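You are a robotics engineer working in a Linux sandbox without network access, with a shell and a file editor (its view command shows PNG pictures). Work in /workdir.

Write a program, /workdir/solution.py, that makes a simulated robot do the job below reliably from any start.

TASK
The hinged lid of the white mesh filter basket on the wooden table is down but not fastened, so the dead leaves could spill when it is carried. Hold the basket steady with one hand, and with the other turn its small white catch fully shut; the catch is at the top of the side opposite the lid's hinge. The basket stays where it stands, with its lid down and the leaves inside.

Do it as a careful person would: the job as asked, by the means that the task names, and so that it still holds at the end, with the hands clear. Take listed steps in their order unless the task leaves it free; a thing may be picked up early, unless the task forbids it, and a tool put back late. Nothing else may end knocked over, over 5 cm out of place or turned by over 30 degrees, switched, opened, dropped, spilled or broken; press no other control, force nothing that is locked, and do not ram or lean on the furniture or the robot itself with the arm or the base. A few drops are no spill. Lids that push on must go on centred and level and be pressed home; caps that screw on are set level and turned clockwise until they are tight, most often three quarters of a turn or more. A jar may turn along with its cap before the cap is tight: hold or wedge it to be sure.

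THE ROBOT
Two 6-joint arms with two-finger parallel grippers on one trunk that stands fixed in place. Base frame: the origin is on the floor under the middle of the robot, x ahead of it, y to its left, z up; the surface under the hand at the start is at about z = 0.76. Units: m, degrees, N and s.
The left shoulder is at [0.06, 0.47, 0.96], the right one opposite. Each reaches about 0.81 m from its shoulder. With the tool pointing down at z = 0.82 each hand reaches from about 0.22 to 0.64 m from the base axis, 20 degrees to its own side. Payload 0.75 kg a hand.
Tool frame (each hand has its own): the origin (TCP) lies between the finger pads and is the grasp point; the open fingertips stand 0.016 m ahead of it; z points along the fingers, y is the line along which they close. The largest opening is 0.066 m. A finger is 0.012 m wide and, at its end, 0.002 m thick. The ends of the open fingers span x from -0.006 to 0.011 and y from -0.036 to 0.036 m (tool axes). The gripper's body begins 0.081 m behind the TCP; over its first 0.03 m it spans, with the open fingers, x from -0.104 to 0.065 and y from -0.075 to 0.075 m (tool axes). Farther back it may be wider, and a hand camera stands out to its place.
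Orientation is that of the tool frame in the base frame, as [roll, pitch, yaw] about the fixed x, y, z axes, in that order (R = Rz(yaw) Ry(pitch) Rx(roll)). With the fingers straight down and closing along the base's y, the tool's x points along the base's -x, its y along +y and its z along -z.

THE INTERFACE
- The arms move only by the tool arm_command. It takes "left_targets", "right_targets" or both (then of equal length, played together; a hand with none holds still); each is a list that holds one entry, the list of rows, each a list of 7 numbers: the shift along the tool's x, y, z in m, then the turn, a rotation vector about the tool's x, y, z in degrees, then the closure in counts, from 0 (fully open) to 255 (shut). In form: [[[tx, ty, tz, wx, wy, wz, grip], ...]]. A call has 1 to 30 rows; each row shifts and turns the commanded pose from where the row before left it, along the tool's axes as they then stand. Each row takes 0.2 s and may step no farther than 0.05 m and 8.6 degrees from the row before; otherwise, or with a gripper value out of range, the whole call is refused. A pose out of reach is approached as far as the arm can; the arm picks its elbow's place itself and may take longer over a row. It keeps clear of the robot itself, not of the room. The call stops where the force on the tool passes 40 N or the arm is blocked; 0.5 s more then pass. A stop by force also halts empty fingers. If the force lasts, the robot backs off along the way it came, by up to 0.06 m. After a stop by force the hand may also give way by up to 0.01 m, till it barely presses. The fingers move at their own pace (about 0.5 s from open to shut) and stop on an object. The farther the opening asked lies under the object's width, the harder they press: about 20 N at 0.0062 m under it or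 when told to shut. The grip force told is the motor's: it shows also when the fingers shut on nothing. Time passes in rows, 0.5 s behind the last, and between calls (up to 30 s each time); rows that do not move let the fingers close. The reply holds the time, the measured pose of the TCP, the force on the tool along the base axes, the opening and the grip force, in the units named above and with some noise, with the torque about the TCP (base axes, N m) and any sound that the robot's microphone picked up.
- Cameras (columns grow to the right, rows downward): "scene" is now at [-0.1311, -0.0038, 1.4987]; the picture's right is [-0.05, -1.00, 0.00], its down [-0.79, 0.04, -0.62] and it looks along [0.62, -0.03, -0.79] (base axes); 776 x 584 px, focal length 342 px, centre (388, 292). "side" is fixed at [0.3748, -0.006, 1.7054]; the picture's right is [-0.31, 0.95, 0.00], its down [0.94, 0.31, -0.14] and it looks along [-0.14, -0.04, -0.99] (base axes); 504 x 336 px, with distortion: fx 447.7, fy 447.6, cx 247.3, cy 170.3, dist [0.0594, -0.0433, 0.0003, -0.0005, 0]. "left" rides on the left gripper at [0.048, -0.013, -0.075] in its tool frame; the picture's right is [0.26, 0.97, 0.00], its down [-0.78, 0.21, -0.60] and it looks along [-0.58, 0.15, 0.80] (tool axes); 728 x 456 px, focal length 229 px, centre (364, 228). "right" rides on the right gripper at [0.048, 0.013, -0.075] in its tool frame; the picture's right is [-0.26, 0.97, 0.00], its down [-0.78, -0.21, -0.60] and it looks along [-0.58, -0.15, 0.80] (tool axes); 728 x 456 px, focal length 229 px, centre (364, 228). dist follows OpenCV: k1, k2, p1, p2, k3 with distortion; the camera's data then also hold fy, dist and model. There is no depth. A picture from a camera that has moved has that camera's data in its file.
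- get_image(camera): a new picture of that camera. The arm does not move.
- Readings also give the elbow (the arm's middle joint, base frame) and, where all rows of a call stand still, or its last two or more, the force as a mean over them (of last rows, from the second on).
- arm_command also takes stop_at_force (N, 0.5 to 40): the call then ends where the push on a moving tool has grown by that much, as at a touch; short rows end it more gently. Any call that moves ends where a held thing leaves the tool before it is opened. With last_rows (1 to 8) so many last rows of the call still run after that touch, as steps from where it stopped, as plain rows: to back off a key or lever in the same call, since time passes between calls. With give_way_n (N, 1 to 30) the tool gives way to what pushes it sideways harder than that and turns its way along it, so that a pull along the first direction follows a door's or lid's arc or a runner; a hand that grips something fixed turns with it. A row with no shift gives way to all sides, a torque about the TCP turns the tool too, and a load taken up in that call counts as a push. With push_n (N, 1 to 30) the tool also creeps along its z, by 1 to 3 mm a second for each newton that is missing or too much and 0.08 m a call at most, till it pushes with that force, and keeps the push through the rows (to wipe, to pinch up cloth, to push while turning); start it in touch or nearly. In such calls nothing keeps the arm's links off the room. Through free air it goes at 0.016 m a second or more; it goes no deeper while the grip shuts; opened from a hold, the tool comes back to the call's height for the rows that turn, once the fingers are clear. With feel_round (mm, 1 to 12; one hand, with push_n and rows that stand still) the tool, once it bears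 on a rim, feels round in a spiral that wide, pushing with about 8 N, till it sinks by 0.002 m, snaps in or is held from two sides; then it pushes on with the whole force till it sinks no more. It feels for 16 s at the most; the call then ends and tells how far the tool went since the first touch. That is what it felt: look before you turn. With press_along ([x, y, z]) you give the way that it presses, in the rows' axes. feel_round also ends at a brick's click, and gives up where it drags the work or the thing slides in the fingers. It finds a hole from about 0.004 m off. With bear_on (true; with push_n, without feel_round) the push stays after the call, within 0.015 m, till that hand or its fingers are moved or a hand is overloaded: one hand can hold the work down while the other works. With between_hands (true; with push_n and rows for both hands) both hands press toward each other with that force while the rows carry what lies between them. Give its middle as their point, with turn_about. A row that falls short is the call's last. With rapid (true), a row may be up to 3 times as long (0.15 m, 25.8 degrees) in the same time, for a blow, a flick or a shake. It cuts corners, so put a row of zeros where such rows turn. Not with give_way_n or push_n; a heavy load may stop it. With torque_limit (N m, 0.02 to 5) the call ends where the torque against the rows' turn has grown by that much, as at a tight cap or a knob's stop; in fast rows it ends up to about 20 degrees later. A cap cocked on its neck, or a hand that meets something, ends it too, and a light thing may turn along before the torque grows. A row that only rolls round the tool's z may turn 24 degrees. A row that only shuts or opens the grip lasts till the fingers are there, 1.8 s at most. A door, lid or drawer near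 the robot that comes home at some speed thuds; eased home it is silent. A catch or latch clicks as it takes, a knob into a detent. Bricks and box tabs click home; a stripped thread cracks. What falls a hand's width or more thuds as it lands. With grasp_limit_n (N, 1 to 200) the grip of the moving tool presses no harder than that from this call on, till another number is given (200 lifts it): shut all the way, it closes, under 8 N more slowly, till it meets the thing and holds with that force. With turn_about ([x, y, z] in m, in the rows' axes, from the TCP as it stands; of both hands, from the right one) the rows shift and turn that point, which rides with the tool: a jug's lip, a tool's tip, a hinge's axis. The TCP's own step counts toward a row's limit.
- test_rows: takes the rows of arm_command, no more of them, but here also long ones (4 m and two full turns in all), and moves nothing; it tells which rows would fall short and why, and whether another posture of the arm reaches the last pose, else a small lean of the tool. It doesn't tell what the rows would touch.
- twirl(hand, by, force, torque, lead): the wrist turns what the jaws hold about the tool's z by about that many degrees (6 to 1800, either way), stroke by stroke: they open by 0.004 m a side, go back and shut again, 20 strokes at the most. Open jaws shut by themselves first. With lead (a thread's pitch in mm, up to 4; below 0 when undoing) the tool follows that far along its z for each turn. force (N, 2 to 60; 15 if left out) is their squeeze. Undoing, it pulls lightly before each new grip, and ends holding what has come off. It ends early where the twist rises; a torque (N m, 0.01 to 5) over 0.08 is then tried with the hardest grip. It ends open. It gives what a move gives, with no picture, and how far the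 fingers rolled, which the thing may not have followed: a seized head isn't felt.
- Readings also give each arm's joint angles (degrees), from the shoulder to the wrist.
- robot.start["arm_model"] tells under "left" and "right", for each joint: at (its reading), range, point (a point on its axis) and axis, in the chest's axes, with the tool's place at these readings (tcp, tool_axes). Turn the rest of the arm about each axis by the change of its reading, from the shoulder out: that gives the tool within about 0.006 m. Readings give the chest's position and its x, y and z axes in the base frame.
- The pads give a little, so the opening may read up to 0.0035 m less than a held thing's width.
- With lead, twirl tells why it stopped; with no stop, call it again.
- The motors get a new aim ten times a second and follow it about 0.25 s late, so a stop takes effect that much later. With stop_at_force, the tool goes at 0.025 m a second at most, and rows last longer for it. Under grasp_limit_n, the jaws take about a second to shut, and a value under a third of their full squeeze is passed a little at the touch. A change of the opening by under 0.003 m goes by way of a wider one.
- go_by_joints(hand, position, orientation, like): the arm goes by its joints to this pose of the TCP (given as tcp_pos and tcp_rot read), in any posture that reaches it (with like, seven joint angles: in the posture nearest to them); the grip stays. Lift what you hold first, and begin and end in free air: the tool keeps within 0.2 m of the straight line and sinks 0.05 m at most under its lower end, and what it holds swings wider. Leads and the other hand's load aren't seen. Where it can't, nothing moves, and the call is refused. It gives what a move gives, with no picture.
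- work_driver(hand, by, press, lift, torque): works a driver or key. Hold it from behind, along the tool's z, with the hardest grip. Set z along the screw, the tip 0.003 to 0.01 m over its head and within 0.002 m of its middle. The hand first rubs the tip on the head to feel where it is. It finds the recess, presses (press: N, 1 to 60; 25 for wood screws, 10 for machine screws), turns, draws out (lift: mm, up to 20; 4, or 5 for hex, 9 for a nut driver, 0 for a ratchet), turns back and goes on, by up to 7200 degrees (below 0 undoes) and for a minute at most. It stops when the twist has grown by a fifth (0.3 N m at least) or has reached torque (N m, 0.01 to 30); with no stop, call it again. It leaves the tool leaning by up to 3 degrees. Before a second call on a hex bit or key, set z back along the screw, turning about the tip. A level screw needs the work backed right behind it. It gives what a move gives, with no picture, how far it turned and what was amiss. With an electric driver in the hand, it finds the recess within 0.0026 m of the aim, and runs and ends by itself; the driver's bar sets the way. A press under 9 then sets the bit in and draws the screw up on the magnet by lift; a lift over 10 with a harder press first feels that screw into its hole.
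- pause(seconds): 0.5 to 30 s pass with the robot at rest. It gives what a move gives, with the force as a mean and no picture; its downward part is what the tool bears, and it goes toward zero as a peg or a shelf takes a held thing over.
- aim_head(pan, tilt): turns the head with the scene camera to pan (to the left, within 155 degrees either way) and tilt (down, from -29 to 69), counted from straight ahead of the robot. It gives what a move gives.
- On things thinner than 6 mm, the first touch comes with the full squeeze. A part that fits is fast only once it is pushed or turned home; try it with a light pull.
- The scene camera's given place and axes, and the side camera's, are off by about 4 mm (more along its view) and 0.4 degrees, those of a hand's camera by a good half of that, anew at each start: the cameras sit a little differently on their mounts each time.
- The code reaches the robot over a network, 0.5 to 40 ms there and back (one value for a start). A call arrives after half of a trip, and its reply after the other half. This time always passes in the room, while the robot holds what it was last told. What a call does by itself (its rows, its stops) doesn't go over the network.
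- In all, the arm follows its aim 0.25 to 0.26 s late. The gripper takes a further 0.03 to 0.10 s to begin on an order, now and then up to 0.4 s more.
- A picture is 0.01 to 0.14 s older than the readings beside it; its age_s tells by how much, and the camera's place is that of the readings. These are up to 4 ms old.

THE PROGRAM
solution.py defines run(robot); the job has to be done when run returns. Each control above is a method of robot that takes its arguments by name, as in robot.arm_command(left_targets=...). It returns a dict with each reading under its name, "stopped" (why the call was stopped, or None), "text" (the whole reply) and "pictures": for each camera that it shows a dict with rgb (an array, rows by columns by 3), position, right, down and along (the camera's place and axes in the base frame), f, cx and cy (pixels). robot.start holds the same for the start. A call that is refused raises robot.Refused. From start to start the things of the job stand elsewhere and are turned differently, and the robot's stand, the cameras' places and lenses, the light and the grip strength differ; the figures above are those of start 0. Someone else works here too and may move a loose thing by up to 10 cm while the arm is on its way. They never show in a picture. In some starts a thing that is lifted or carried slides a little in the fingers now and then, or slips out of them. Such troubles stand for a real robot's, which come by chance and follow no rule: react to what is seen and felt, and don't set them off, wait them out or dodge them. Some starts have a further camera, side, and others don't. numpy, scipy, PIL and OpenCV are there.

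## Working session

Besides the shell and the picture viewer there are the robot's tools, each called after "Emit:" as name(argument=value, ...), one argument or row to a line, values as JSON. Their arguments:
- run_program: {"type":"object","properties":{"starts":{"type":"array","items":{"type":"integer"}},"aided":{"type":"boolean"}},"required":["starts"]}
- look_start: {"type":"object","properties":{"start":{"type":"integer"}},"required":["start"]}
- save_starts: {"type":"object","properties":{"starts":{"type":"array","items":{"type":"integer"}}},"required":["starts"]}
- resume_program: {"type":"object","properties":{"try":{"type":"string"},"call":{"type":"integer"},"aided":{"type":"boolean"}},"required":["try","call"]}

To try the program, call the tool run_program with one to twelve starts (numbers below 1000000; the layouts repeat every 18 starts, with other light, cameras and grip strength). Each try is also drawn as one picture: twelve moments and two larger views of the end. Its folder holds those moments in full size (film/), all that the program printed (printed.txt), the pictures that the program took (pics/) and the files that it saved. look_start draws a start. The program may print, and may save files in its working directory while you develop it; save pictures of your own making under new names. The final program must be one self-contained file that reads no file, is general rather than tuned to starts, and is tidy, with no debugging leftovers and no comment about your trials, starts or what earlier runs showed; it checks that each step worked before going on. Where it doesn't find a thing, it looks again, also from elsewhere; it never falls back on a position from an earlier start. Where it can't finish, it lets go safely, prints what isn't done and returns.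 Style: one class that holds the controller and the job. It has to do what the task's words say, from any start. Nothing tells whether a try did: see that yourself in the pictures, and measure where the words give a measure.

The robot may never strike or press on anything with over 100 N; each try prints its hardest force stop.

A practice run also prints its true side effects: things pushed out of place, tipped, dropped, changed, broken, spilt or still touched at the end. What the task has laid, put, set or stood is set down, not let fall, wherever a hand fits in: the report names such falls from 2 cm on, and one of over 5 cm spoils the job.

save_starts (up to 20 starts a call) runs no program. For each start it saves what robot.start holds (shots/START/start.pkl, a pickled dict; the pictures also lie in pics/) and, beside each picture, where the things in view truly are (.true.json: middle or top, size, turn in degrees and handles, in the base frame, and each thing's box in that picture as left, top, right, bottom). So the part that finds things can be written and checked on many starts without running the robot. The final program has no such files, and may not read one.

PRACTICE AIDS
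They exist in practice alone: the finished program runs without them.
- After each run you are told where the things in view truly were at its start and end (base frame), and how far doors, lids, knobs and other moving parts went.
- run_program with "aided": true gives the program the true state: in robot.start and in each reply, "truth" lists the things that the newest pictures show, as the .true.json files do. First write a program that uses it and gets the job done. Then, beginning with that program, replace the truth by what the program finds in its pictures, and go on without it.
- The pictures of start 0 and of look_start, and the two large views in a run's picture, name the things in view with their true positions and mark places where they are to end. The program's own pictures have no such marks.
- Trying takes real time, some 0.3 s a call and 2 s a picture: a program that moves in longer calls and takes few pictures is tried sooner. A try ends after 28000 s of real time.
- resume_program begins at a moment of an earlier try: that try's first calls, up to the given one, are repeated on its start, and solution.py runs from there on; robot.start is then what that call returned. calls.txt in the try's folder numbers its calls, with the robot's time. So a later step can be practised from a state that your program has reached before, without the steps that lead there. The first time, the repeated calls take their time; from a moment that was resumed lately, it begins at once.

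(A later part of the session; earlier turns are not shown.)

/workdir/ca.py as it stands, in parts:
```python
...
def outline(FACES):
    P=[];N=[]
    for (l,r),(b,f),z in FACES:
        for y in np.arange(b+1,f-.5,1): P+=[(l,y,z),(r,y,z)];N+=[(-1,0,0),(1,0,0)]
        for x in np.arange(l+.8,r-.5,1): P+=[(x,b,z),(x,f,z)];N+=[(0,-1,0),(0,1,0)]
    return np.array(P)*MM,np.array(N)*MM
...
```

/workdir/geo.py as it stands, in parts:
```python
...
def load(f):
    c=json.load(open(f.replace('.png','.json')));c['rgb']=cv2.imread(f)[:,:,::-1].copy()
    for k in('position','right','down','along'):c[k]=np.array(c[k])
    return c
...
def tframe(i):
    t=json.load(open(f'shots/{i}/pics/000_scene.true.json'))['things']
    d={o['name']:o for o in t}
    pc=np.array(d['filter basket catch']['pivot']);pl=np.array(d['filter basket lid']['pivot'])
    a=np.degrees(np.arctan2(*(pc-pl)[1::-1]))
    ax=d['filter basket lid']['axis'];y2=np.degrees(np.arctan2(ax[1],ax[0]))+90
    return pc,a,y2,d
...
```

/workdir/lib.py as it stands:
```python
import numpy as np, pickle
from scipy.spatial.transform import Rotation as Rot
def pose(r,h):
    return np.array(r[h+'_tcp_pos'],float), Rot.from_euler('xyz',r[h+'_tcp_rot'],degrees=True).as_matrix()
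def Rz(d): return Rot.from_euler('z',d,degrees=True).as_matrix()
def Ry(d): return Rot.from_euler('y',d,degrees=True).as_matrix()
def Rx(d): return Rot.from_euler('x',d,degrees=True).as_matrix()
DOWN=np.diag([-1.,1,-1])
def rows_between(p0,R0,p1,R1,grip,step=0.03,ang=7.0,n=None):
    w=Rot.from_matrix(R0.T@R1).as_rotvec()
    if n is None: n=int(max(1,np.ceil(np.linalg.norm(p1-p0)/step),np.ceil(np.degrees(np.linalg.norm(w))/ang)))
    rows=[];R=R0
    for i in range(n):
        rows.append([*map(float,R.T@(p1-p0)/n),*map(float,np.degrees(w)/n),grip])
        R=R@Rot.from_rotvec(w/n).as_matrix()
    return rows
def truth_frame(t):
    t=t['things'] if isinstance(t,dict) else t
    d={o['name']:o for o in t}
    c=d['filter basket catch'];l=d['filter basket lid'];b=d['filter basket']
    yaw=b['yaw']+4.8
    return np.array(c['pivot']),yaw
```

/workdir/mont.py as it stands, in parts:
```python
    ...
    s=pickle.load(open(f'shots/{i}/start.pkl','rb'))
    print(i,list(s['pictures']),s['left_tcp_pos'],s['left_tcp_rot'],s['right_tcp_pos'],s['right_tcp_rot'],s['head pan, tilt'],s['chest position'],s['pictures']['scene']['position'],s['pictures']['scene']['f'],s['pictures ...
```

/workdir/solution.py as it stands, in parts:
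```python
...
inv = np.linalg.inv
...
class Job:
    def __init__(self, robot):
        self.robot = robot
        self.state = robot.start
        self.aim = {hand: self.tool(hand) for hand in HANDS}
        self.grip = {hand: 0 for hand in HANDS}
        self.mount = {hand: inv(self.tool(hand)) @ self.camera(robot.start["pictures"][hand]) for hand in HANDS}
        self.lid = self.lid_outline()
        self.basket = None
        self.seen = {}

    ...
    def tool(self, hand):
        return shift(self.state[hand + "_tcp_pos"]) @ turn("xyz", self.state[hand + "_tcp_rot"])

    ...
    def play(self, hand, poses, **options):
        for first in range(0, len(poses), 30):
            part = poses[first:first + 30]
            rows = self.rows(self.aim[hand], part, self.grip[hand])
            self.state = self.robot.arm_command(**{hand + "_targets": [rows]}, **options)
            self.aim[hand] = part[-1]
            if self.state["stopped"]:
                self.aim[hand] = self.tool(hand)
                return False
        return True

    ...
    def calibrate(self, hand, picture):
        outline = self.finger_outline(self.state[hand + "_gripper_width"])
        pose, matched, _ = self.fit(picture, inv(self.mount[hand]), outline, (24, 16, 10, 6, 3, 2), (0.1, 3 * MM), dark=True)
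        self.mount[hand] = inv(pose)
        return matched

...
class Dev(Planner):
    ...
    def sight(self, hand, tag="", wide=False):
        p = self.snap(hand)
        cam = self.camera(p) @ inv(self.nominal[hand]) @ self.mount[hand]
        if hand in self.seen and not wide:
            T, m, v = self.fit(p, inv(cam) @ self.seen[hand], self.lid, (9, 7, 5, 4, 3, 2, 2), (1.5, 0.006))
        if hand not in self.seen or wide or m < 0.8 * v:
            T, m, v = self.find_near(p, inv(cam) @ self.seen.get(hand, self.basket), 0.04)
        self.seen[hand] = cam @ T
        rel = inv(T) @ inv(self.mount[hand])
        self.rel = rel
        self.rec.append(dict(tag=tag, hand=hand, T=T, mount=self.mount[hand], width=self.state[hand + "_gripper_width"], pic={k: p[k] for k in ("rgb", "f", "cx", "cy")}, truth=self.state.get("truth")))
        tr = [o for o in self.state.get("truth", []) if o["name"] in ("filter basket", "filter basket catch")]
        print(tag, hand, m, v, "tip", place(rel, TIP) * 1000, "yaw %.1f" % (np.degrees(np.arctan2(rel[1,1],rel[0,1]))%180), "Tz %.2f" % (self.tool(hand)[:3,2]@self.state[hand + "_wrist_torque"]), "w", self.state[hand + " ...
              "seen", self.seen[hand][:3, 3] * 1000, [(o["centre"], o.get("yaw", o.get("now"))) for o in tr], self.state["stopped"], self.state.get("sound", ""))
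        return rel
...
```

```bash
cd /workdir && cat > job.py <<'E'
"""Hold the filter basket by its rim with one hand and turn its catch shut with the other.

Poses are 4 x 4 matrices. The basket's frame has its origin on the catch's pivot at the height of the
lid's top, x pointing from the hinge to the catch and z up. Sizes in the tables are in millimetres.
"""
import cv2
import numpy as np
from numpy.linalg import inv, norm
from scipy.ndimage import map_coordinates
from scipy.spatial.distance import cdist
from scipy.spatial.transform import Rotation

MM = 0.001
UP = np.array([0.0, 0.0, 1.0])
HANDS = ("left", "right")

# The arms. Joints: waist, shoulder, elbow and the three of the wrist, in degrees.
UPPER_ARM, FOREARM, HAND_LENGTH = 0.306, 0.300, 0.200
SHOULDER = {"left": np.array([0.06, 0.47, 0.96]), "right": np.array([0.06, -0.47, 0.96])}
JOINT_RANGE = np.array([(-170, 170), (-85, 76), (28, 160), (-170, 170), (18, 120), (-166, 166)])
# Friction makes each joint stop this far short of its command.
LAG_RISING = np.array([0.10, 0.70, 0.42, 0.1, 0.08, 0.1])
LAG_FALLING = np.array([0.15, 1.50, 0.25, 0.1, 0.28, 0.1])

# The gripper, in the tool's frame.
FULL_OPENING = 0.066
TIP = np.array([0.0, 0.0, 14.8]) * MM
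TIP_SPAN = np.array([-1.1, 8.5]) * MM
FINGER_EDGES = [((-1.1, 0.0, 14.8), (8.5, 0.0, 14.8), 0.2, 0.8, 8),
                ((-19.1, 5.0, -35.0), (-1.1, 0.0, 14.8), 0.0, 0.94, 24),
                ((8.5, 2.6, 14.8), (13.6, 13.2, -10.0), 0.08, 1.0, 16)]
FINGER_PARTS = [[(-1.1, 0, 14.8), (8.5, 0, 14.8), (8.5, 2.6, 14.8), (-19.1, 5, -35), (11, 12, -50), (22.8, 32.8, -58)],
                [(26, 12, -46), (26, 34, -46), (30, 12, -58), (30, 29, -58), (-19.1, 5, -35), (-45, 5, -70), (-25, 60, -70)]]
HAND_SPHERES = np.array([(0, 0, 0, 20), (0, 25, -40, 32), (0, -25, -40, 32), (0, 50, -100, 35), (0, -50, -100, 35),
                         (50, 0, -85, 22), (-75, 0, -110, 40), (0, 0, -110, 40), (0, 0, -155, 42), (0, 0, -200, 48)]) * MM

# The basket. A lid edge: its ends (white side to the left), its height and the stretches that are straight and free.
LID_HEIGHT = 0.9165
LID_MIDDLE = np.array([-87.0, 3.0, 0.0]) * MM
LID_EDGES = [
    ((-166.0, 108.7), (-166.2, -86.3), 0.0, [(.02, .08), (.24, .72), (.86, .97)]),
    ((-158.4, -86.3), (-158.7, 108.7), 0.0, [(.14, .38), (.62, .86)]),
    ((-7.2, -106.3), (-11.3, 107.7), 0.0, [(.02, .42), (.63, .66), (.87, .98)]),
    ((-19.0, 107.7), (-14.7, -106.3), 0.0, [(.14, .40), (.60, .87)]),
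    ((-11.2, 107.2), (-166.7, 108.0), 0.0, [(.03, .97)]),
    ((-166.7, 100.0), (-11.2, 98.9), 0.0, [(.17, .36), (.64, .83)]),
    ((-166.7, -86.1), (-7.2, -107.3), 0.0, [(.03, .42), (.58, .86)]),
    ((-7.2, -99.1), (-166.7, -78.6), 0.0, [(.17, .36), (.64, .83)]),
    ((-93.4, 103.7), (-91.4, -90.3), -2.0, [(.11, .40), (.60, .89)]),
    ((-82.0, -90.3), (-84.1, 103.7), -2.0, [(.11, .40), (.60, .89)]),
    ((-12.7, 4.9), (-162.7, 14.7), -2.0, [(.14, .36), (.64, .86)]),
    ((-162.7, 6.4), (-12.7, -4.4), -2.0, [(.14, .36), (.64, .86)]),
    ((2.6, 41.7), (1.9, 72.7), -0.7, [(.1, .9)]),
    ((-8.7, 39.4), (2.3, 42.4), -0.7, [(.25, .8)]),
    ((1.8, 72.5), (-8.7, 75.9), -0.7, [(.2, .75)]),
]
POSTS, POST_RADIUS, POST_TOP = [(-87.4, -101.9), (-18.9, -111.2)], 5.9, -0.7
# Places on the rim beside a window of the lid, each with its outward direction.
RIM_SPOTS = [(-166.1, 52.0, 180.0), (-166.1, -32.0, 180.0), (-125.0, 107.8, 89.7), (-50.0, 107.4, 89.7),
             (-125.0, -91.6, -97.6), (-52.0, -101.4, -97.6)]
# The catch is a plate with a fin on it. A face: half its width, its two ends and its height.
CATCH_FACES = [(4.2, -9.0, 19.0, 4.6), (1.35, -9.0, 9.0, 10.3)]
CATCH_SKEW, CATCH_SHUT, OVERTURN = 1.1, 90.0, 14.0


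def frame(axes=np.eye(3), origin=(0, 0, 0)):
    pose = np.eye(4)
    pose[:3, :3], pose[:3, 3] = axes, origin
    return pose


def turn(axes, degrees):
    return frame(Rotation.from_euler(axes, degrees, degrees=True).as_matrix())


def shift(*origin):
    return frame(origin=np.ravel(origin))


def twist(six):
    return frame(Rotation.from_rotvec(six[:3]).as_matrix(), six[3:])


def rotvec(pose):
    return Rotation.from_matrix(pose[:3, :3]).as_rotvec()


def place(pose, points):
    return np.asarray(points) @ pose[:3, :3].T + pose[:3, 3]


def heading(degrees):
    return np.array([np.cos(np.radians(degrees)), np.sin(np.radians(degrees)), 0.0])


def bearing(vector):
    return np.degrees(np.arctan2(vector[1], vector[0]))


class Job:
    """The controller of both arms and the job that they do."""

    def __init__(self, robot):
        self.robot = robot
        self.state = robot.start
        self.aim = {hand: self.tool(hand) for hand in HANDS}
        self.closure = dict.fromkeys(HANDS, 0)
        self.given_mount = {hand: inv(self.tool(hand)) @ self.camera(robot.start["pictures"][hand]) for hand in HANDS}
        self.mount = dict(self.given_mount)
        self.lid = self.lid_outline()
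        self.seen = {}
        self.lowered = {}
        self.shut = False

    # ------------------------------------------------------------------ the job

    def run(self):
        for hand in HANDS:
            self.calibrate(hand)
        for _ in range(5):
            try:
                self.work()
                break
            except (RuntimeError, self.robot.Refused) as trouble:
                print("Setback:", trouble)
                self.withdraw()
        if not self.shut:
            print("Not done: the catch was not seen fully shut.")

    def work(self):
        self.park()
        basket = self.find_basket()
        holder, hold, turner, stance = self.plan(basket)
        self.approach(holder, self.rim_hover(hold), basket)
        self.approach(turner, self.catch_hover(self.over_catch(turner, basket, stance, 0)), basket)
        self.take_hold(holder, hold)
        self.shut_catch(turner, stance, holder)
        self.withdraw()
        moved = norm(place(self.find_basket(), LID_MIDDLE) - place(basket, LID_MIDDLE))
        print(f"The catch is shut, the lid is down and the basket stands {moved / MM:.0f} mm from where it was found.")

    def approach(self, hand, hover, basket):
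        """Bring a hand well above its work, and find the lid with its own camera."""
        self.set_grip(hand, 0.044)
        if not self.swing(hand, basket @ hover):
            raise RuntimeError(f"the {hand} hand was stopped on its way")
        self.seen[hand] = basket
        self.sight(hand, afresh=True)
        if norm(place(self.seen[hand], LID_MIDDLE) - place(basket, LID_MIDDLE)) > 0.045:
            raise RuntimeError("the basket has been moved")

    def take_hold(self, hand, hold):
        """Pinch the rim, with one finger inside the lid's frame and one on the basket's wall."""
        self.sight(hand, afresh=True)
        self.guide(hand, shift(0.03 * UP) @ hold, 2.5 * MM)
        self.lowered[hand] = 0.044
        self.guide(hand, hold, 1.5 * MM)
        self.set_grip(hand, 0.028)
        self.set_grip(hand, 0, grasp_limit_n=14)
        self.check_hold(hand)

    def check_hold(self, hand):
        if not 0.011 < self.opening(hand) < 0.023 or self.state[hand + "_finger_force"] < 4:
            raise RuntimeError("the fingers are not on the basket's rim")

    def shut_catch(self, hand, stance, holder):
        self.sight(hand, afresh=True)
        angle = self.read_catch(hand, stance, 0)
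        for _ in range(5):
            if angle > CATCH_SHUT - 3:
                break
            self.check_hold(holder)
            reached = self.turn_catch(hand, stance, max(angle, 0))
            self.release(hand, 0.025)
            angle = self.read_catch(hand, stance, reached)
        self.shut = angle > CATCH_SHUT - 3
        if not self.shut:
            raise RuntimeError(f"the catch stays at {angle:.0f} degrees")

    def turn_catch(self, hand, stance, angle):
        """Fork the fin, rest the fingertips on the plate and roll a little past the catch's stop."""
        start = self.over_catch(hand, self.seen[hand], stance, angle)
        end = self.over_catch(hand, self.seen[hand], stance, CATCH_SHUT + OVERTURN)
        self.set_grip(hand, 0.011)
        self.guide(hand, shift(0.012 * UP) @ start, 1.5 * MM)
        self.lowered[hand] = 0.018
        self.guide(hand, start, 1.2 * MM)
        self.set_grip(hand, 0.0055, grasp_limit_n=14)
        self.heave(hand, -0.005)
        self.set_grip(hand, 0.0003)
        if self.opening(hand) < 0.0014:
            return angle
        roll = np.degrees(rotvec(inv(start) @ end)[2])
        turned = self.play(hand, self.line(self.aim[hand], self.aim[hand] @ turn("z", roll), angle=5))
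        return CATCH_SHUT if turned else angle

    def read_catch(self, hand, stance, angle):
        """Look at the catch from above, from another side if it does not show clearly."""
        self.set_grip(hand, 0.03)
        for look in (angle, 45, 90 - angle):
            self.guide(hand, self.catch_hover(self.over_catch(hand, self.seen[hand], stance, look), 0.05), 6 * MM)
            found, score = self.catch_angle(*self.view)
            if score > 0.33:
                return found
        raise RuntimeError("the catch cannot be made out")

    def release(self, hand, height):
        self.heave(hand, 0)
        self.set_grip(hand, self.lowered[hand])
        for _ in range(3):
            if self.heave(hand, height):
                break
        del self.lowered[hand]

    def withdraw(self):
        for hand in reversed(list(self.lowered)):
            self.release(hand, 0.07)
        self.park()

    def park(self, height=1.08, aside=0.3):
        for hand in HANDS:
            goal = shift(0.3, np.copysign(aside, SHOULDER[hand][1]), height) @ turn("y", 180)
            if norm(self.aim[hand][:3, 3] - goal[:3, 3]) > 0.02:
                self.heave(hand, max(0.0, LID_HEIGHT + 0.09 - self.tool(hand)[2, 3]))
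                self.swing(hand, goal)

    # ------------------------------------------------------------------ choosing the grips

    def plan(self, basket):
        """Choose which hand holds where, and how the other stands over the catch."""
        plans = []
        for turner, holder in (HANDS, HANDS[::-1]):
            holds = list(self.holds(holder, basket))
            for turn_cost, a, stance in self.stances(turner, basket):
                for hold_cost, b, hold in holds:
                    gap = (cdist(a[:, :3], b[:, :3]) - a[:, 3:] - b[:, 3]).min()
                    if gap > 0.02:
                        crowding = (max(0, 0.07 - gap) / 0.02) ** 2
                        plans.append((turn_cost + hold_cost + crowding, (holder, hold, turner, stance)))
        if not plans:
            raise RuntimeError("the two hands cannot both reach the basket")
        return min(plans, key=lambda plan: plan[0])[1]

    def stances(self, hand, basket):
        for stance in [(flip, swerve, least) for flip in (1, -1) for swerve in (0, -25, 25) for least in (0, 10, 20)]:
            grips = [self.over_catch(hand, basket, stance, angle) for angle in (0, 35, 70, CATCH_SHUT + OVERTURN)]
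            poses = [basket @ pose for pose in grips + [self.catch_hover(grips[0]), self.catch_hover(grips[-1])]]
            cost, spheres = self.survey(hand, poses)
            lean = np.degrees(np.arccos(min(1.0, -grips[0][2, 2])))
            if cost < np.inf:
                yield cost + (lean / 10) ** 2 - 2 * grips[0][2, 0], spheres, stance

    def holds(self, hand, basket):
        for x, y, outward in RIM_SPOTS:
            rim = shift(x * MM, y * MM, 0) @ turn("z", outward) @ shift(-0.0045, 0, -0.012) @ turn("y", 215)
            for roll in (90, -90):
                for skew in (0, -12, 12, -24, 24):
                    hold = rim @ turn("z", roll) @ turn("y", skew) @ shift(-TIP - [TIP_SPAN.mean(), 0, 0])
                    cost, spheres = self.survey(hand, [basket @ hold, basket @ self.rim_hover(hold)])
                    if cost < np.inf:
                        yield cost + (skew / 15) ** 2, spheres, hold

    def survey(self, hand, poses):
        """The cost of these poses (near limits, or far out among other things) and spheres that cover the arm."""
        joints = np.array([self.joints(hand, pose) for pose in poses])
        margins = np.minimum(joints - JOINT_RANGE[:, 0], JOINT_RANGE[:, 1] - joints)
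        if margins.min() < 0 or np.ptp(joints, axis=0).max() > 150:
            return np.inf, None
        spheres = []
        for pose, (waist, shoulder, *_) in zip(poses, joints):
            elbow = place(shift(SHOULDER[hand]) @ turn("ZY", [waist, shoulder]), UPPER_ARM * UP)
            centres = place(pose, HAND_SPHERES[:, :3])
            spheres += [*np.c_[centres, HAND_SPHERES[:, 3]]]
            spheres += [np.r_[centres[-1] + s * (elbow - centres[-1]), 0.045] for s in (0.2, 0.4, 0.6, 0.8)]
        x, y, _, radius = np.transpose(spheres)
        far_out = (np.minimum(x - 0.56, np.abs(y) - 0.18) + radius).max()
        return (max(0, 20 - margins.min()) / 10) ** 2 + (max(0, far_out) / 0.015) ** 2, np.array(spheres)

    def over_catch(self, hand, basket, stance, angle):
        """The grip on the fin at this angle, leaning no more than it takes to keep the elbow bent."""
        flip, swerve, least = stance
        toward = bearing(place(inv(basket), SHOULDER[hand])) + swerve
        for lean in range(least, 42):
            upright = turn("yz", [lean, toward]) @ turn("y", 180)
            if self.joints(hand, basket @ shift(0.007 * UP) @ upright @ shift(-TIP))[2] > max(34, 50 - 0.5 * lean):
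                break
        down = upright[:3, 2]
        across = flip * np.cross(down, heading(90 + CATCH_SKEW + angle))
        across /= norm(across)
        along = np.cross(across, down)
        height = (5.8 + 3 * abs(across[2])) * MM - (TIP_SPAN * along[2]).min()
        return frame(np.transpose([along, across, down]), height * UP) @ shift(-TIP)

    @staticmethod
    def catch_hover(grip, distance=0.075):
        return grip @ shift(0, 0, -distance)

    @staticmethod
    def rim_hover(hold):
        return shift(0.05 * UP) @ hold @ shift(0, 0, -0.035)

    # ------------------------------------------------------------------ moving the arms

    def tool(self, hand):
        return shift(self.state[hand + "_tcp_pos"]) @ turn("xyz", self.state[hand + "_tcp_rot"])

    def opening(self, hand):
        return self.state[hand + "_gripper_width"]

    @staticmethod
    def joints(hand, pose):
        wrist = pose[:3, 3] - HAND_LENGTH * pose[:3, 2] - SHOULDER[hand]
        elbow = np.arccos(np.clip((wrist @ wrist - UPPER_ARM ** 2 - FOREARM ** 2) / (2 * UPPER_ARM * FOREARM), -1, 1))
        waist = np.arctan2(wrist[1], wrist[0])
        shoulder = (np.arctan2(np.hypot(*wrist[:2]), wrist[2])
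                    - np.arctan2(FOREARM * np.sin(elbow), UPPER_ARM + FOREARM * np.cos(elbow)))
        hand_turn = Rotation.from_euler("ZY", [waist, shoulder + elbow]).inv() * Rotation.from_matrix(pose[:3, :3])
        return np.degrees([waist, shoulder, elbow, *hand_turn.as_euler("ZYZ")])

    @staticmethod
    def pose_of(hand, joints):
        return (shift(SHOULDER[hand]) @ turn("ZY", joints[:2]) @ shift(0, 0, UPPER_ARM) @ turn("y", joints[2])
                @ shift(0, 0, FOREARM) @ turn("ZYZ", joints[3:]) @ shift(0, 0, HAND_LENGTH))

    @staticmethod
    def line(start, goal, step=0.025, angle=7.0):
        spin, way = rotvec(inv(start) @ goal), goal[:3, 3] - start[:3, 3]
        count = int(np.ceil(max(1, norm(way) / step, np.degrees(norm(spin)) / angle)))
        return [shift(way * s) @ start @ twist(np.r_[spin * s, 0, 0, 0]) for s in np.arange(1, count + 1) / count]

    def play(self, hand, poses, **options):
        """Command these poses one after another; False if the arm was stopped."""
        for first in range(0, len(poses), 30):
            part = poses[first:first + 30]
            steps = [inv(before) @ after for before, after in zip([self.aim[hand]] + part, part)]
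            rows = [[*step[:3, 3].tolist(), *np.degrees(rotvec(step)).tolist(), self.closure[hand]] for step in steps]
            self.state = self.robot.arm_command(**{hand + "_targets": [rows]}, **options)
            if self.state["stopped"]:
                self.aim[hand] = self.tool(hand)
                return False
            self.aim[hand] = part[-1]
        return True

    def set_grip(self, hand, opening, **options):
        self.closure[hand] = int(round(255 * (1 - opening / FULL_OPENING)))
        return self.play(hand, [self.aim[hand]], **options)

    def swing(self, hand, goal):
        """Go a long way by the joints, easing in and out."""
        start, end = self.joints(hand, self.aim[hand]), self.joints(hand, goal)
        for count in range(3, 200, 2):
            shares = (1 - np.cos(np.pi * np.arange(count + 1) / count)) / 2
            poses = [self.pose_of(hand, start + (end - start) * share) for share in shares]
            if all(len(self.line(before, after, 0.028, 8)) == 1 for before, after in zip(poses, poses[1:])):
                break
        return self.play(hand, poses[1:])

    def heave(self, hand, height):
        """Raise or lower the fingertips straight, by the shoulder alone; 0 only relaxes the shoulder."""
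        now, order = self.joints(hand, self.tool(hand)), self.joints(hand, self.aim[hand])
        reach = norm((place(self.tool(hand), TIP) - SHOULDER[hand])[:2])
        lag = LAG_RISING[1] if height < 0 else -LAG_FALLING[1] if height > 0 else 0
        order[1] = now[1] + lag - np.degrees(height / reach)
        return self.play(hand, self.line(self.aim[hand], self.pose_of(hand, order), 0.008))

    def settle(self, hand, goal, tolerance):
        """Bring the fingertips to the goal by the readings, making up for each joint's friction."""
        goal_tip = place(goal, TIP)
        for _ in range(8):
            pose = self.tool(hand)
            if norm(place(pose, TIP) - goal_tip) < tolerance and np.degrees(norm(rotvec(inv(pose) @ goal))) < 2.5:
                return
            now, want = self.joints(hand, pose), self.joints(hand, goal)
            if abs(want[1] - now[1]) < 0.6:
                # The shoulder sticks too much for small steps, so waist, elbow and wrist take them.
                want[1], fine = now[1], [0, 2, 4]
                for _ in range(2):
                    tip = place(self.pose_of(hand, want), TIP)
                    slopes = [place(self.pose_of(hand, want + 0.1 * np.eye(6)[j]), TIP) - tip for j in fine]
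                    want[fine] += 0.1 * np.linalg.lstsq(np.transpose(slopes), goal_tip - tip, rcond=0.05)[0]
            way, held = want - now, self.joints(hand, self.aim[hand]) - now
            lag = np.where(way > 0, LAG_RISING, LAG_FALLING)
            lag = np.sign(way) * np.where(held * way > 0, np.clip(np.abs(held), 0.8 * lag, 2.5 * lag), lag)
            lead = np.where(np.abs(way) > 0.04, lag, 0.5 * held)
            taut, order = self.pose_of(hand, now + 0.8 * lead), self.pose_of(hand, want + lead)
            self.play(hand, self.line(self.aim[hand], taut) + self.line(taut, order, 0.008, 5) + [order] * 2)

    def guide(self, hand, target, tolerance):
        """Bring a hand to a pose in the basket's frame, checked by its own camera."""
        for _ in range(5):
            self.settle(hand, self.seen[hand] @ target, 0.6 * tolerance)
            if norm(place(self.sight(hand), TIP) - place(target, TIP)) < tolerance:
                return
        raise RuntimeError(f"the {hand} hand does not get to its place")

    # ------------------------------------------------------------------ seeing

    def calibrate(self, hand):
        """Find from the outline of the open fingers where the hand's camera really sits."""
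        points, tangents = [], []
        for side in (1, -1):
            for start, end, low, high, count in FINGER_EDGES:
                start, end = ((np.array(p) * MM + [0, self.opening(hand) / 2, 0]) * [1, side, 1] for p in (start, end))
                points += [start + s * (end - start) for s in np.linspace(low, high, count)]
                tangents += [-side * (end - start) / norm(end - start)] * count
        picture = self.prepare(self.robot.start["pictures"][hand])
        pose, matched, _ = self.fit(picture, inv(self.mount[hand]), (np.array(points), np.array(tangents)),
                                    (24, 16, 10, 6, 3, 2), (0.1, 3 * MM), dark=True)
        if matched > 0.6 * len(points):
            self.mount[hand] = inv(pose)

    def find_basket(self):
        """The basket's pose from the scene camera; if need be with the hands and the head elsewhere."""
        pan, tilt = self.robot.start["head pan, tilt"]
        for look in (None, (pan, tilt), (pan + 20, tilt - 5), (pan - 20, tilt - 5)):
            if look:
                self.park(1.15, 0.4)
                self.state = self.robot.aim_head(pan=look[0], tilt=look[1])
            picture = self.snap("scene")
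            camera = self.camera(picture)
            hits = self.search(picture, inv(camera) @ shift(0.5, 0, LID_HEIGHT), (0.35, 0.45), range(0, 360, 3))
            pose, matched, _ = max((self.fit(picture, hit, self.lid, (3, 2, 2, 2), (0.4, 5 * MM)) for hit in hits[:8]),
                                   key=lambda fit: fit[1])
            if matched > 0.8 * len(self.lid[0]):
                pose = camera @ pose
                return shift(*pose[:2, 3], LID_HEIGHT) @ turn("z", bearing(pose[:3, 0]))
        raise RuntimeError("no basket with its lid down is to be seen")

    def sight(self, hand, afresh=False):
        """Update where the basket lies for this hand's readings; gives the hand's pose in the basket's frame."""
        picture = self.snap(hand)
        camera = self.camera(picture) @ inv(self.given_mount[hand]) @ self.mount[hand]
        pose = inv(camera) @ self.seen[hand]
        if afresh:
            hits = [hit for lift in (-0.012, 0, 0.012) for hit in
                    self.search(picture, pose @ shift(LID_MIDDLE + lift * UP), (0.12, 0.12), range(-12, 13, 3))[:2]]
            pose = max((self.fit(picture, hit, self.lid, (9, 7, 5, 4, 3, 2, 2), (3, 0.015)) for hit in hits + [pose]),
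                       key=lambda fit: fit[1])[0]
        pose, matched, visible = self.fit(picture, pose, self.lid, (2, 2) if afresh else (9, 7, 5, 4, 3, 2, 2), (0.3, MM))
        self.quality = matched, visible
        if matched < (max(110, 0.75 * visible) if afresh else max(40, 0.55 * visible)):
            raise RuntimeError(f"the {hand} hand does not see the lid where it should be")
        self.seen[hand], self.view = camera @ pose, (picture, pose)
        return inv(self.mount[hand] @ pose)

    def catch_angle(self, picture, pose):
        """The angle at which the catch's outline is most clearly lighter than its surroundings, and how clearly."""
        points, outward = [], []
        for half, back, front, height in CATCH_FACES:
            for side, end in ((-1, back), (1, front)):
                sides = [(side * half, y, height) for y in np.arange(back + 1, front - 0.5)]
                ends = [(x, end, height) for x in np.arange(0.8 - half, half - 0.5)]
                points += sides + ends
                outward += [(side, 0, 0)] * len(sides) + [(0, side, 0)] * len(ends)
        points, outward = np.array(points) * MM, np.array(outward) * 0.6 * MM
        slips = np.array([[(x, y, 0)] for x in np.linspace(-1.5, 1.5, 9) for y in np.linspace(-1.5, 1.5, 9)]) * MM
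        image = np.log(cv2.GaussianBlur(np.min(picture["rgb"], 2).astype(np.float32), (0, 0), 0.5) + 10)
        scores = {}
        for angle in range(-4, 97):
            inside, outside = (
                map_coordinates(image, self.pixels(picture, pose, place(turn("z", angle + CATCH_SKEW), at) + slips).T[::-1],
                                order=1) for at in (points - outward, points + outward))
            scores[angle] = np.tanh((inside - outside) / 0.2).mean(0).max()
        return max(scores.items(), key=lambda item: item[1])

    def snap(self, name):
        picture = self.prepare(self.robot.get_image(camera=name)["pictures"][name])
        if name in HANDS:
            for part in FINGER_PARTS:
                for side in (1, -1):
                    corners = (np.array(part) * MM + [0, self.opening(name) / 2, 0]) * [1, side, 1]
                    at = self.pixels(picture, inv(self.mount[name]), corners)
                    cv2.fillConvexPoly(picture["clear"], cv2.convexHull(np.round(at).astype(np.int32)), 0)
        picture["clear"] = cv2.erode(picture["clear"], np.ones((7, 7)))
        return picture

    @staticmethod
    def prepare(picture):
        white, light = (cv2.GaussianBlur(pick(picture["rgb"], 2).astype(np.float32), (0, 0), 0.7) for pick in (np.min, np.max))
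        dark = cv2.morphologyEx((light < 50).astype(np.uint8), cv2.MORPH_OPEN, np.ones((9, 9)))
        return dict(picture, white=white, light=light, clear=1 - dark)

    @staticmethod
    def camera(picture):
        axes = np.transpose([picture["right"], picture["down"], picture["along"]])
        return frame(Rotation.from_matrix(axes).as_matrix(), picture["position"])

    @staticmethod
    def pixels(picture, pose, points):
        points = place(pose, points)
        centre = np.array([picture["cx"], picture["cy"]]) - 0.5
        return picture["f"] * points[..., :2] / np.maximum(points[..., 2:], 0.005) + centre

    @staticmethod
    def lid_outline():
        points, tangents = [], []
        for start, end, height, stretches in LID_EDGES:
            start, way = np.array([*start, height]), np.array([*np.subtract(end, start), 0])
            for low, high in stretches:
                shares = np.linspace(low, high, max(2, int((high - low) * norm(way) / 2.5)))
                points += [start + share * way for share in shares]
                tangents += [way / norm(way)] * len(shares)
        for x, y in POSTS:
            for angle in range(143, 390, 30):
                points.append([x, y, POST_TOP] + POST_RADIUS * heading(angle))
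                tangents.append(heading(angle + 90))
        return np.array(points) * MM, np.array(tangents)

    def search(self, picture, plane, span, yaws):
        """Likely poses of the lid about this plane's origin, the best for each yaw, by matching its white bars."""
        cell, half = 2 * MM, 0.15
        x, y = np.meshgrid(*(np.arange(-side - half, side + half, cell) for side in span))
        at = self.pixels(picture, plane, np.stack([x, y, 0 * x], -1)).clip(-9, 4000).astype(np.float32)
        flat = cv2.GaussianBlur(cv2.remap(picture["white"], at, None, cv2.INTER_LINEAR), (0, 0), 0.8)
        clear = cv2.erode(cv2.remap(picture["clear"], at, None, cv2.INTER_NEAREST), np.ones((3, 3))).astype(np.float32)
        mean = cv2.blur(flat * clear, (13, 13)) / (cv2.blur(clear, (13, 13)) + 1e-3)
        ridges = np.clip(flat - mean, -40, 40) * clear
        points, tangents = self.lid
        hits = []
        for yaw in yaws:
            centred = turn("z", yaw) @ shift(-LID_MIDDLE)
            pattern = np.zeros((int(2 * half / cell),) * 2, np.float32)
            for sign in (1, -1):
                beside = place(centred, points + sign * 4 * MM * np.cross(UP, tangents))
                column, row = np.round((beside[:, :2] + half) / cell).astype(int).T
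                np.add.at(pattern, (row, column), sign)
            _, score, _, spot = cv2.minMaxLoc(cv2.matchTemplate(ridges, pattern, cv2.TM_CCORR))
            hits.append((score, plane @ shift(*(cell * np.array(spot) - span), 0) @ centred))
        return [pose for _, pose in sorted(hits, key=lambda hit: -hit[0])]

    def edges(self, picture, pose, outline, reach, dark):
        """For each point of an outline, the edge of a white (or dark) thing within so many pixels across it."""
        points, tangents = outline
        at = self.pixels(picture, pose, points)
        along = self.pixels(picture, pose, points + MM * tangents) - at
        normals = np.c_[-along[:, 1], along[:, 0]] / (norm(along, axis=1, keepdims=True) + 1e-9)
        steps = np.arange(-reach - 2, reach + 2.01, 0.5)
        grid = at[:, None] + steps[None, :, None] * normals[:, None]
        profile = map_coordinates(picture["light" if dark else "white"], [grid[..., 1], grid[..., 0]], order=1, mode="nearest")
        inner, outer = profile[:, :-4], profile[:, 4:]
        height, width = picture["clear"].shape
        visible = ((at > 4) & (at < [width - 5, height - 5])).all(1)
        if dark:
            drop = outer - inner
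            merit = drop / (inner + 10) ** 2 * (outer > 60)
        else:
            drop = inner - outer
            merit = drop * (inner / inner.max(1, keepdims=True).clip(1)) ** 3
            visible &= map_coordinates(picture["clear"], at.T[::-1], order=0) > 0
        row, best = np.arange(len(at)), merit[:, 1:-1].argmax(1) + 1
        for _ in range(3):
            best = (best + np.argmax([drop[row, best + k] for k in (-1, 0, 1)], 0) - 1).clip(1, drop.shape[1] - 2)
        before, peak, after = (drop[row, best + k] for k in (-1, 0, 1))
        offset = steps[best + 2] + 0.5 * np.clip(0.5 * (before - after) / np.minimum(before - 2 * peak + after, -1e-3), -1, 1)
        return at + offset[:, None] * normals, normals, visible & (peak > 10) & (np.abs(offset) < reach), visible

    def fit(self, picture, pose, outline, reaches, slack, dark=False):
        """Refine an outline's pose in the camera's frame; also gives how many points match and how many show."""
        stiffness = 1 / np.repeat([np.radians(slack[0]), slack[1]], 3) ** 2
        change = np.zeros(6)

        def errors(six):
            return ((self.pixels(picture, pose @ twist(six), outline[0]) - found) * normals).sum(1)

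        for reach in reaches:
            found, normals, good, visible = self.edges(picture, pose @ twist(change), outline, reach, dark)
            for _ in range(4):
                error = errors(change)
                slopes = np.transpose([(errors(change + 1e-5 * axis) - error) / 1e-5 for axis in np.eye(6)])
                trust = good / (1 + (error / max(0.4, reach / 4)) ** 2)
                change -= np.linalg.solve(slopes.T @ (slopes * trust[:, None]) + np.diag(stiffness),
                                          slopes.T @ (trust * error) + stiffness * change)
        return pose @ twist(change), int((good & (np.abs(errors(change)) < 1)).sum()), int(visible.sum())


def run(robot):
    Job(robot).run()
E
cat > dbg.py <<'E'


class Dbg(Job):
    def __init__(self, robot):
        super().__init__(robot)
        self.rec = []; self.calls = 0
        np.set_printoptions(precision=1, suppress=True, linewidth=200)
    def tr(self):
        T = {o["name"]: o for o in self.state.get("truth", [])}
        b, c = T.get("filter basket"), T.get("filter basket catch")
        return "%s %s" % ((b["centre"], b["yaw"]) if b else "", "CATCH %.1f" % c["now"] if c else "")
    def play(self, hand, poses, **o):
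        ok = super().play(hand, poses, **o); self.calls += 1
        if not ok: print("STOP", self.state["stopped"])
        return ok
    def plan(self, b):
        p = super().plan(b); print("plan", b[:2, 3] * 1000, "%.0f" % bearing(b[:3, 0]), p[0], p[1][:3, 3] * 1000, p[2], p[3]); return p
    def snap(self, name):
        g = self.robot.get_image
        def gi(**k):
            r = g(**k)
            if "truth" in r: self.state["truth"] = r["truth"]
            return r
        self.robot.get_image = gi
        try: self.pic = super().snap(name)
        finally: self.robot.get_image = g
        return self.pic
    def sight(self, hand, afresh=False):
        try: rel = super().sight(hand, afresh)
        except RuntimeError:
            print("LOST", hand, self.quality, self.tr()); raise
        p, T = self.view
        self.rec.append(dict(tag="%d" % len(self.rec), hand=hand, T=T, mount=self.mount[hand], width=self.opening(hand), pic={k: p[k] for k in ("rgb", "f", "cx", "cy", "clear")}, truth=self.state.get("truth")))
        print(" %2d %s n%d" % (len(self.rec) - 1, hand[0], self.calls), "%d/%d" % self.quality, "tip", place(rel, TIP) * 1000, "lean %.0f lat %.0f yaw %.1f bend %.0f w %.1f F %.0f" % (np.degrees(np.arccos(-rel[2, 2])), np.degrees(np.arcsin(rel[2, 1])), (bearing(np.cross(rel[:3, 1], UP)) - 91.1 + 30) % 180 - 30, self.joints(hand, self.tool(hand))[2], self.opening(hand) * 1000, self.state[hand + "_finger_force"]), "seen", self.seen[hand][:3, 3] * 1000, self.tr())
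        self.calls = 0
        return rel
    def peek(self, hand, tag):
        if hand in self.lowered and self.state.get("truth"):
            keep = dict(self.seen); print(tag, end="")
            try: self.sight(hand)
            except RuntimeError: pass
            self.seen = keep
    def set_grip(self, hand, w, **o):
        if hand in self.lowered and w == self.lowered[hand]: self.peek(hand, "done")
        r = super().set_grip(hand, w, **o); self.peek(hand, "grip"); return r
    def catch_angle(self, *a):
        r = super().catch_angle(*a); print("ANGLE %d %.2f" % r, self.tr()); self.rec[-1]["tag"] = "look"; return r


def run(robot):
    J = Dbg(robot)
    try: J.run()
    finally:
        import pickle; pickle.dump(J.rec, open("rec.pkl", "wb"))
E
cat job.py dbg.py > solution.py
cat > t2.py <<'E'
import time,pickle
exec(open('job.py').read())
import geo
np.set_printoptions(precision=0,suppress=True,linewidth=200)
print(pickle.load(open('shots/0/start.pkl','rb')).keys())
P=Job.__new__(Job)
def sweep(hand,a,b,B):
    s,e=P.joints(hand,a),P.joints(hand,b);z=9;far=-9;low=9
    for k in np.linspace(0,1,30):
        T=P.pose_of(hand,s+(e-s)*k)
        pts=np.r_[place(T,[[0,.025,.015],[0,-.025,.015]]),place(T,HAND_SPHERES[1:,:3])-np.outer(HAND_SPHERES[1:,3],UP)]
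        z=min(z,pts[:,2].min()-LID_HEIGHT)
        c=place(T,HAND_SPHERES[:,:3]);far=max(far,(np.minimum(c[:,0]-.56,abs(c[:,1])-.18)+HAND_SPHERES[:,3]).max())
    return np.array([z,far])*1000
for i in range(18):
    pc,a,y2,d=geo.tframe(i);B=shift(pc[0],pc[1],LID_HEIGHT)@turn('z',a-27.2)
    t=time.time();h,H,tu,st=P.plan(B);C=P.over_catch(tu,B,st,0)
    park=lambda hand:shift(0.3, np.copysign(.3, SHOULDER[hand][1]), 1.08) @ turn("y", 180)
    print(i,round(a-27.2),tu,st,'lean %.0f'%np.degrees(np.arccos(-C[2,2])),P.joints(tu,B@C),H[:2,3]*1000,P.joints(h,B@H),sweep(tu,park(tu),B@P.catch_hover(C),B),sweep(h,park(h),B@P.rim_hover(H),B),'%.1fs'%(time.time()-t))
E
python3 t2.py
```

```text
dict_keys(['stopped', 'text', 'time', 'left_tcp_pos', 'left_tcp_rot', 'left_ft_force', 'left_wrist_torque', 'left_gripper_width', 'left_finger_force', 'left_joint angles', 'left_elbow', 'right_tcp_pos', 'right_tcp_rot', 'right_ft_force', 'right_wrist_torque', 'right_gripper_width', 'right_finger_force', 'right_joint angles', 'right_elbow', 'chest position', 'chest axes', 'head pan, tilt', 'pictures', 'arm_model'])
0 87 left (-1, 0, 10) lean 10 [-54.  38.  64.   0.  67. 128.] [-170.  -36.] [36. 28. 92. 40. 44. 13.] [  77. -131.] [ 52. -55.] 1.5s
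1 -50 left (1, -25, 0) lean 10 [-46.  49.  46.  -5.  76.  94.] [-129.  -95.] [ 76.  47.  59. -31.  51. -31.] [ 77. -65.] [  52. -135.] 1.8s
2 43 right (1, 0, 0) lean 21 [45. 53. 42.  0. 65. 91.] [-132.  111.] [-71.  42.  70.  35.  46.  43.] [ 68. -20.] [  51. -136.] 2.6s
3 132 left (-1, 0, 10) lean 10 [-57.  48.  48.   0.  74.  81.] [-169.   59.] [ 25.  38.  76.  40.  69. 151.] [  76. -116.] [ 51. -23.] 0.7s
4 -206 left (-1, 0, 0) lean 15 [-53.  50.  44.   0.  71.  62.] [-129.  112.] [29. 32. 86. 33. 37. 33.] [ 74. -91.] [52. -7.] 1.3s
5 -132 right (-1, 25, 10) lean 10 [52. 33. 73.  5. 65. 90.] [-170.  -31.] [-34.  46.  62. -39.  68.  17.] [  76. -115.] [ 52. -11.] 1.1s
6 -194 left (-1, 0, 0) lean 14 [-54.  51.  43.   0.  72.  51.] [-121.  112.] [  28.   38.   75.   35.   47. -157.] [ 76. -92.] [52. -7.] 1.3s
7 -112 right (-1, 25, 0) lean 16 [45. 51. 44.  8. 71. 64.] [-129.  -95.] [ -49.   26.   96.   24.   27. -127.] [ 72. -15.] [  52. -124.] 1.6s
8 -54 right (-1, 0, 0) lean 27 [43. 56. 37.  0. 60.  7.] [-170.   56.] [-33.  31.  88. -23.  30. -52.] [ 75. -24.] [ 52. -30.] 2.6s
9 -97 right (-1, 25, 10) lean 10 [49. 47. 50.  5. 74. 55.] [-170.  -28.] [-32.  31.  87. -41.  53.  -2.] [ 76. -46.] [ 52. -31.] 1.3s
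10 -85 right (-1, 25, 10) lean 10 [41. 35. 69.  5. 67. 34.] [-170.   56.] [-38.  46.  63. -33.  51. -27.] [ 77. -32.] [52.  4.] 2.2s
11 -171 right (-1, 25, 10) lean 10 [ 51.  33.  73.   5.  65. 129.] [-129.  -95.] [-38.  48.  58. -33.  55. -25.] [  78. -126.] [52. -1.] 1.3s
12 -130 right (-1, 25, 10) lean 10 [44. 37. 67.  5. 68. 82.] [-132.  -94.] [-43.  35.  82. -29.  32. -61.] [ 76. -59.] [ 51. -64.] 1.9s
13 89 left (-1, 0, 0) lean 31 [-52.  58.  34.   0.  56. 124.] [-170.   48.] [20. 24. 97. 42. 53. -4.] [ 61. -80.] [ 52. -25.] 2.3s
14 -114 right (-1, 0, 0) lean 19 [57. 52. 41.  0. 67. 81.] [-170.  -31.] [-20.  29.  91. -43.  57.  24.] [ 70. -83.] [52. -9.] 1.4s
15 -29 right (1, 0, 0) lean 28 [ 40.  56.  37.  -0.  59. 155.] [-170.   48.] [-51.  33.  84.  24.  32.  51.] [68. -7.] [  52. -114.] 3.2s
16 -72 right (-1, 0, 0) lean 26 [38. 56. 37.  0. 62. 20.] [-170.  -36.] [-36.  41.  70. -29.  43. 143.] [73. 10.] [ 52. -28.] 2.9s
17 -135 right (-1, 25, 10) lean 10 [54. 45. 54.  5. 73. 97.] [-132.  -94.] [-36.  22. 102. -42.  32. -38.] [ 76. -96.] [ 51. -92.] 1.2s
```

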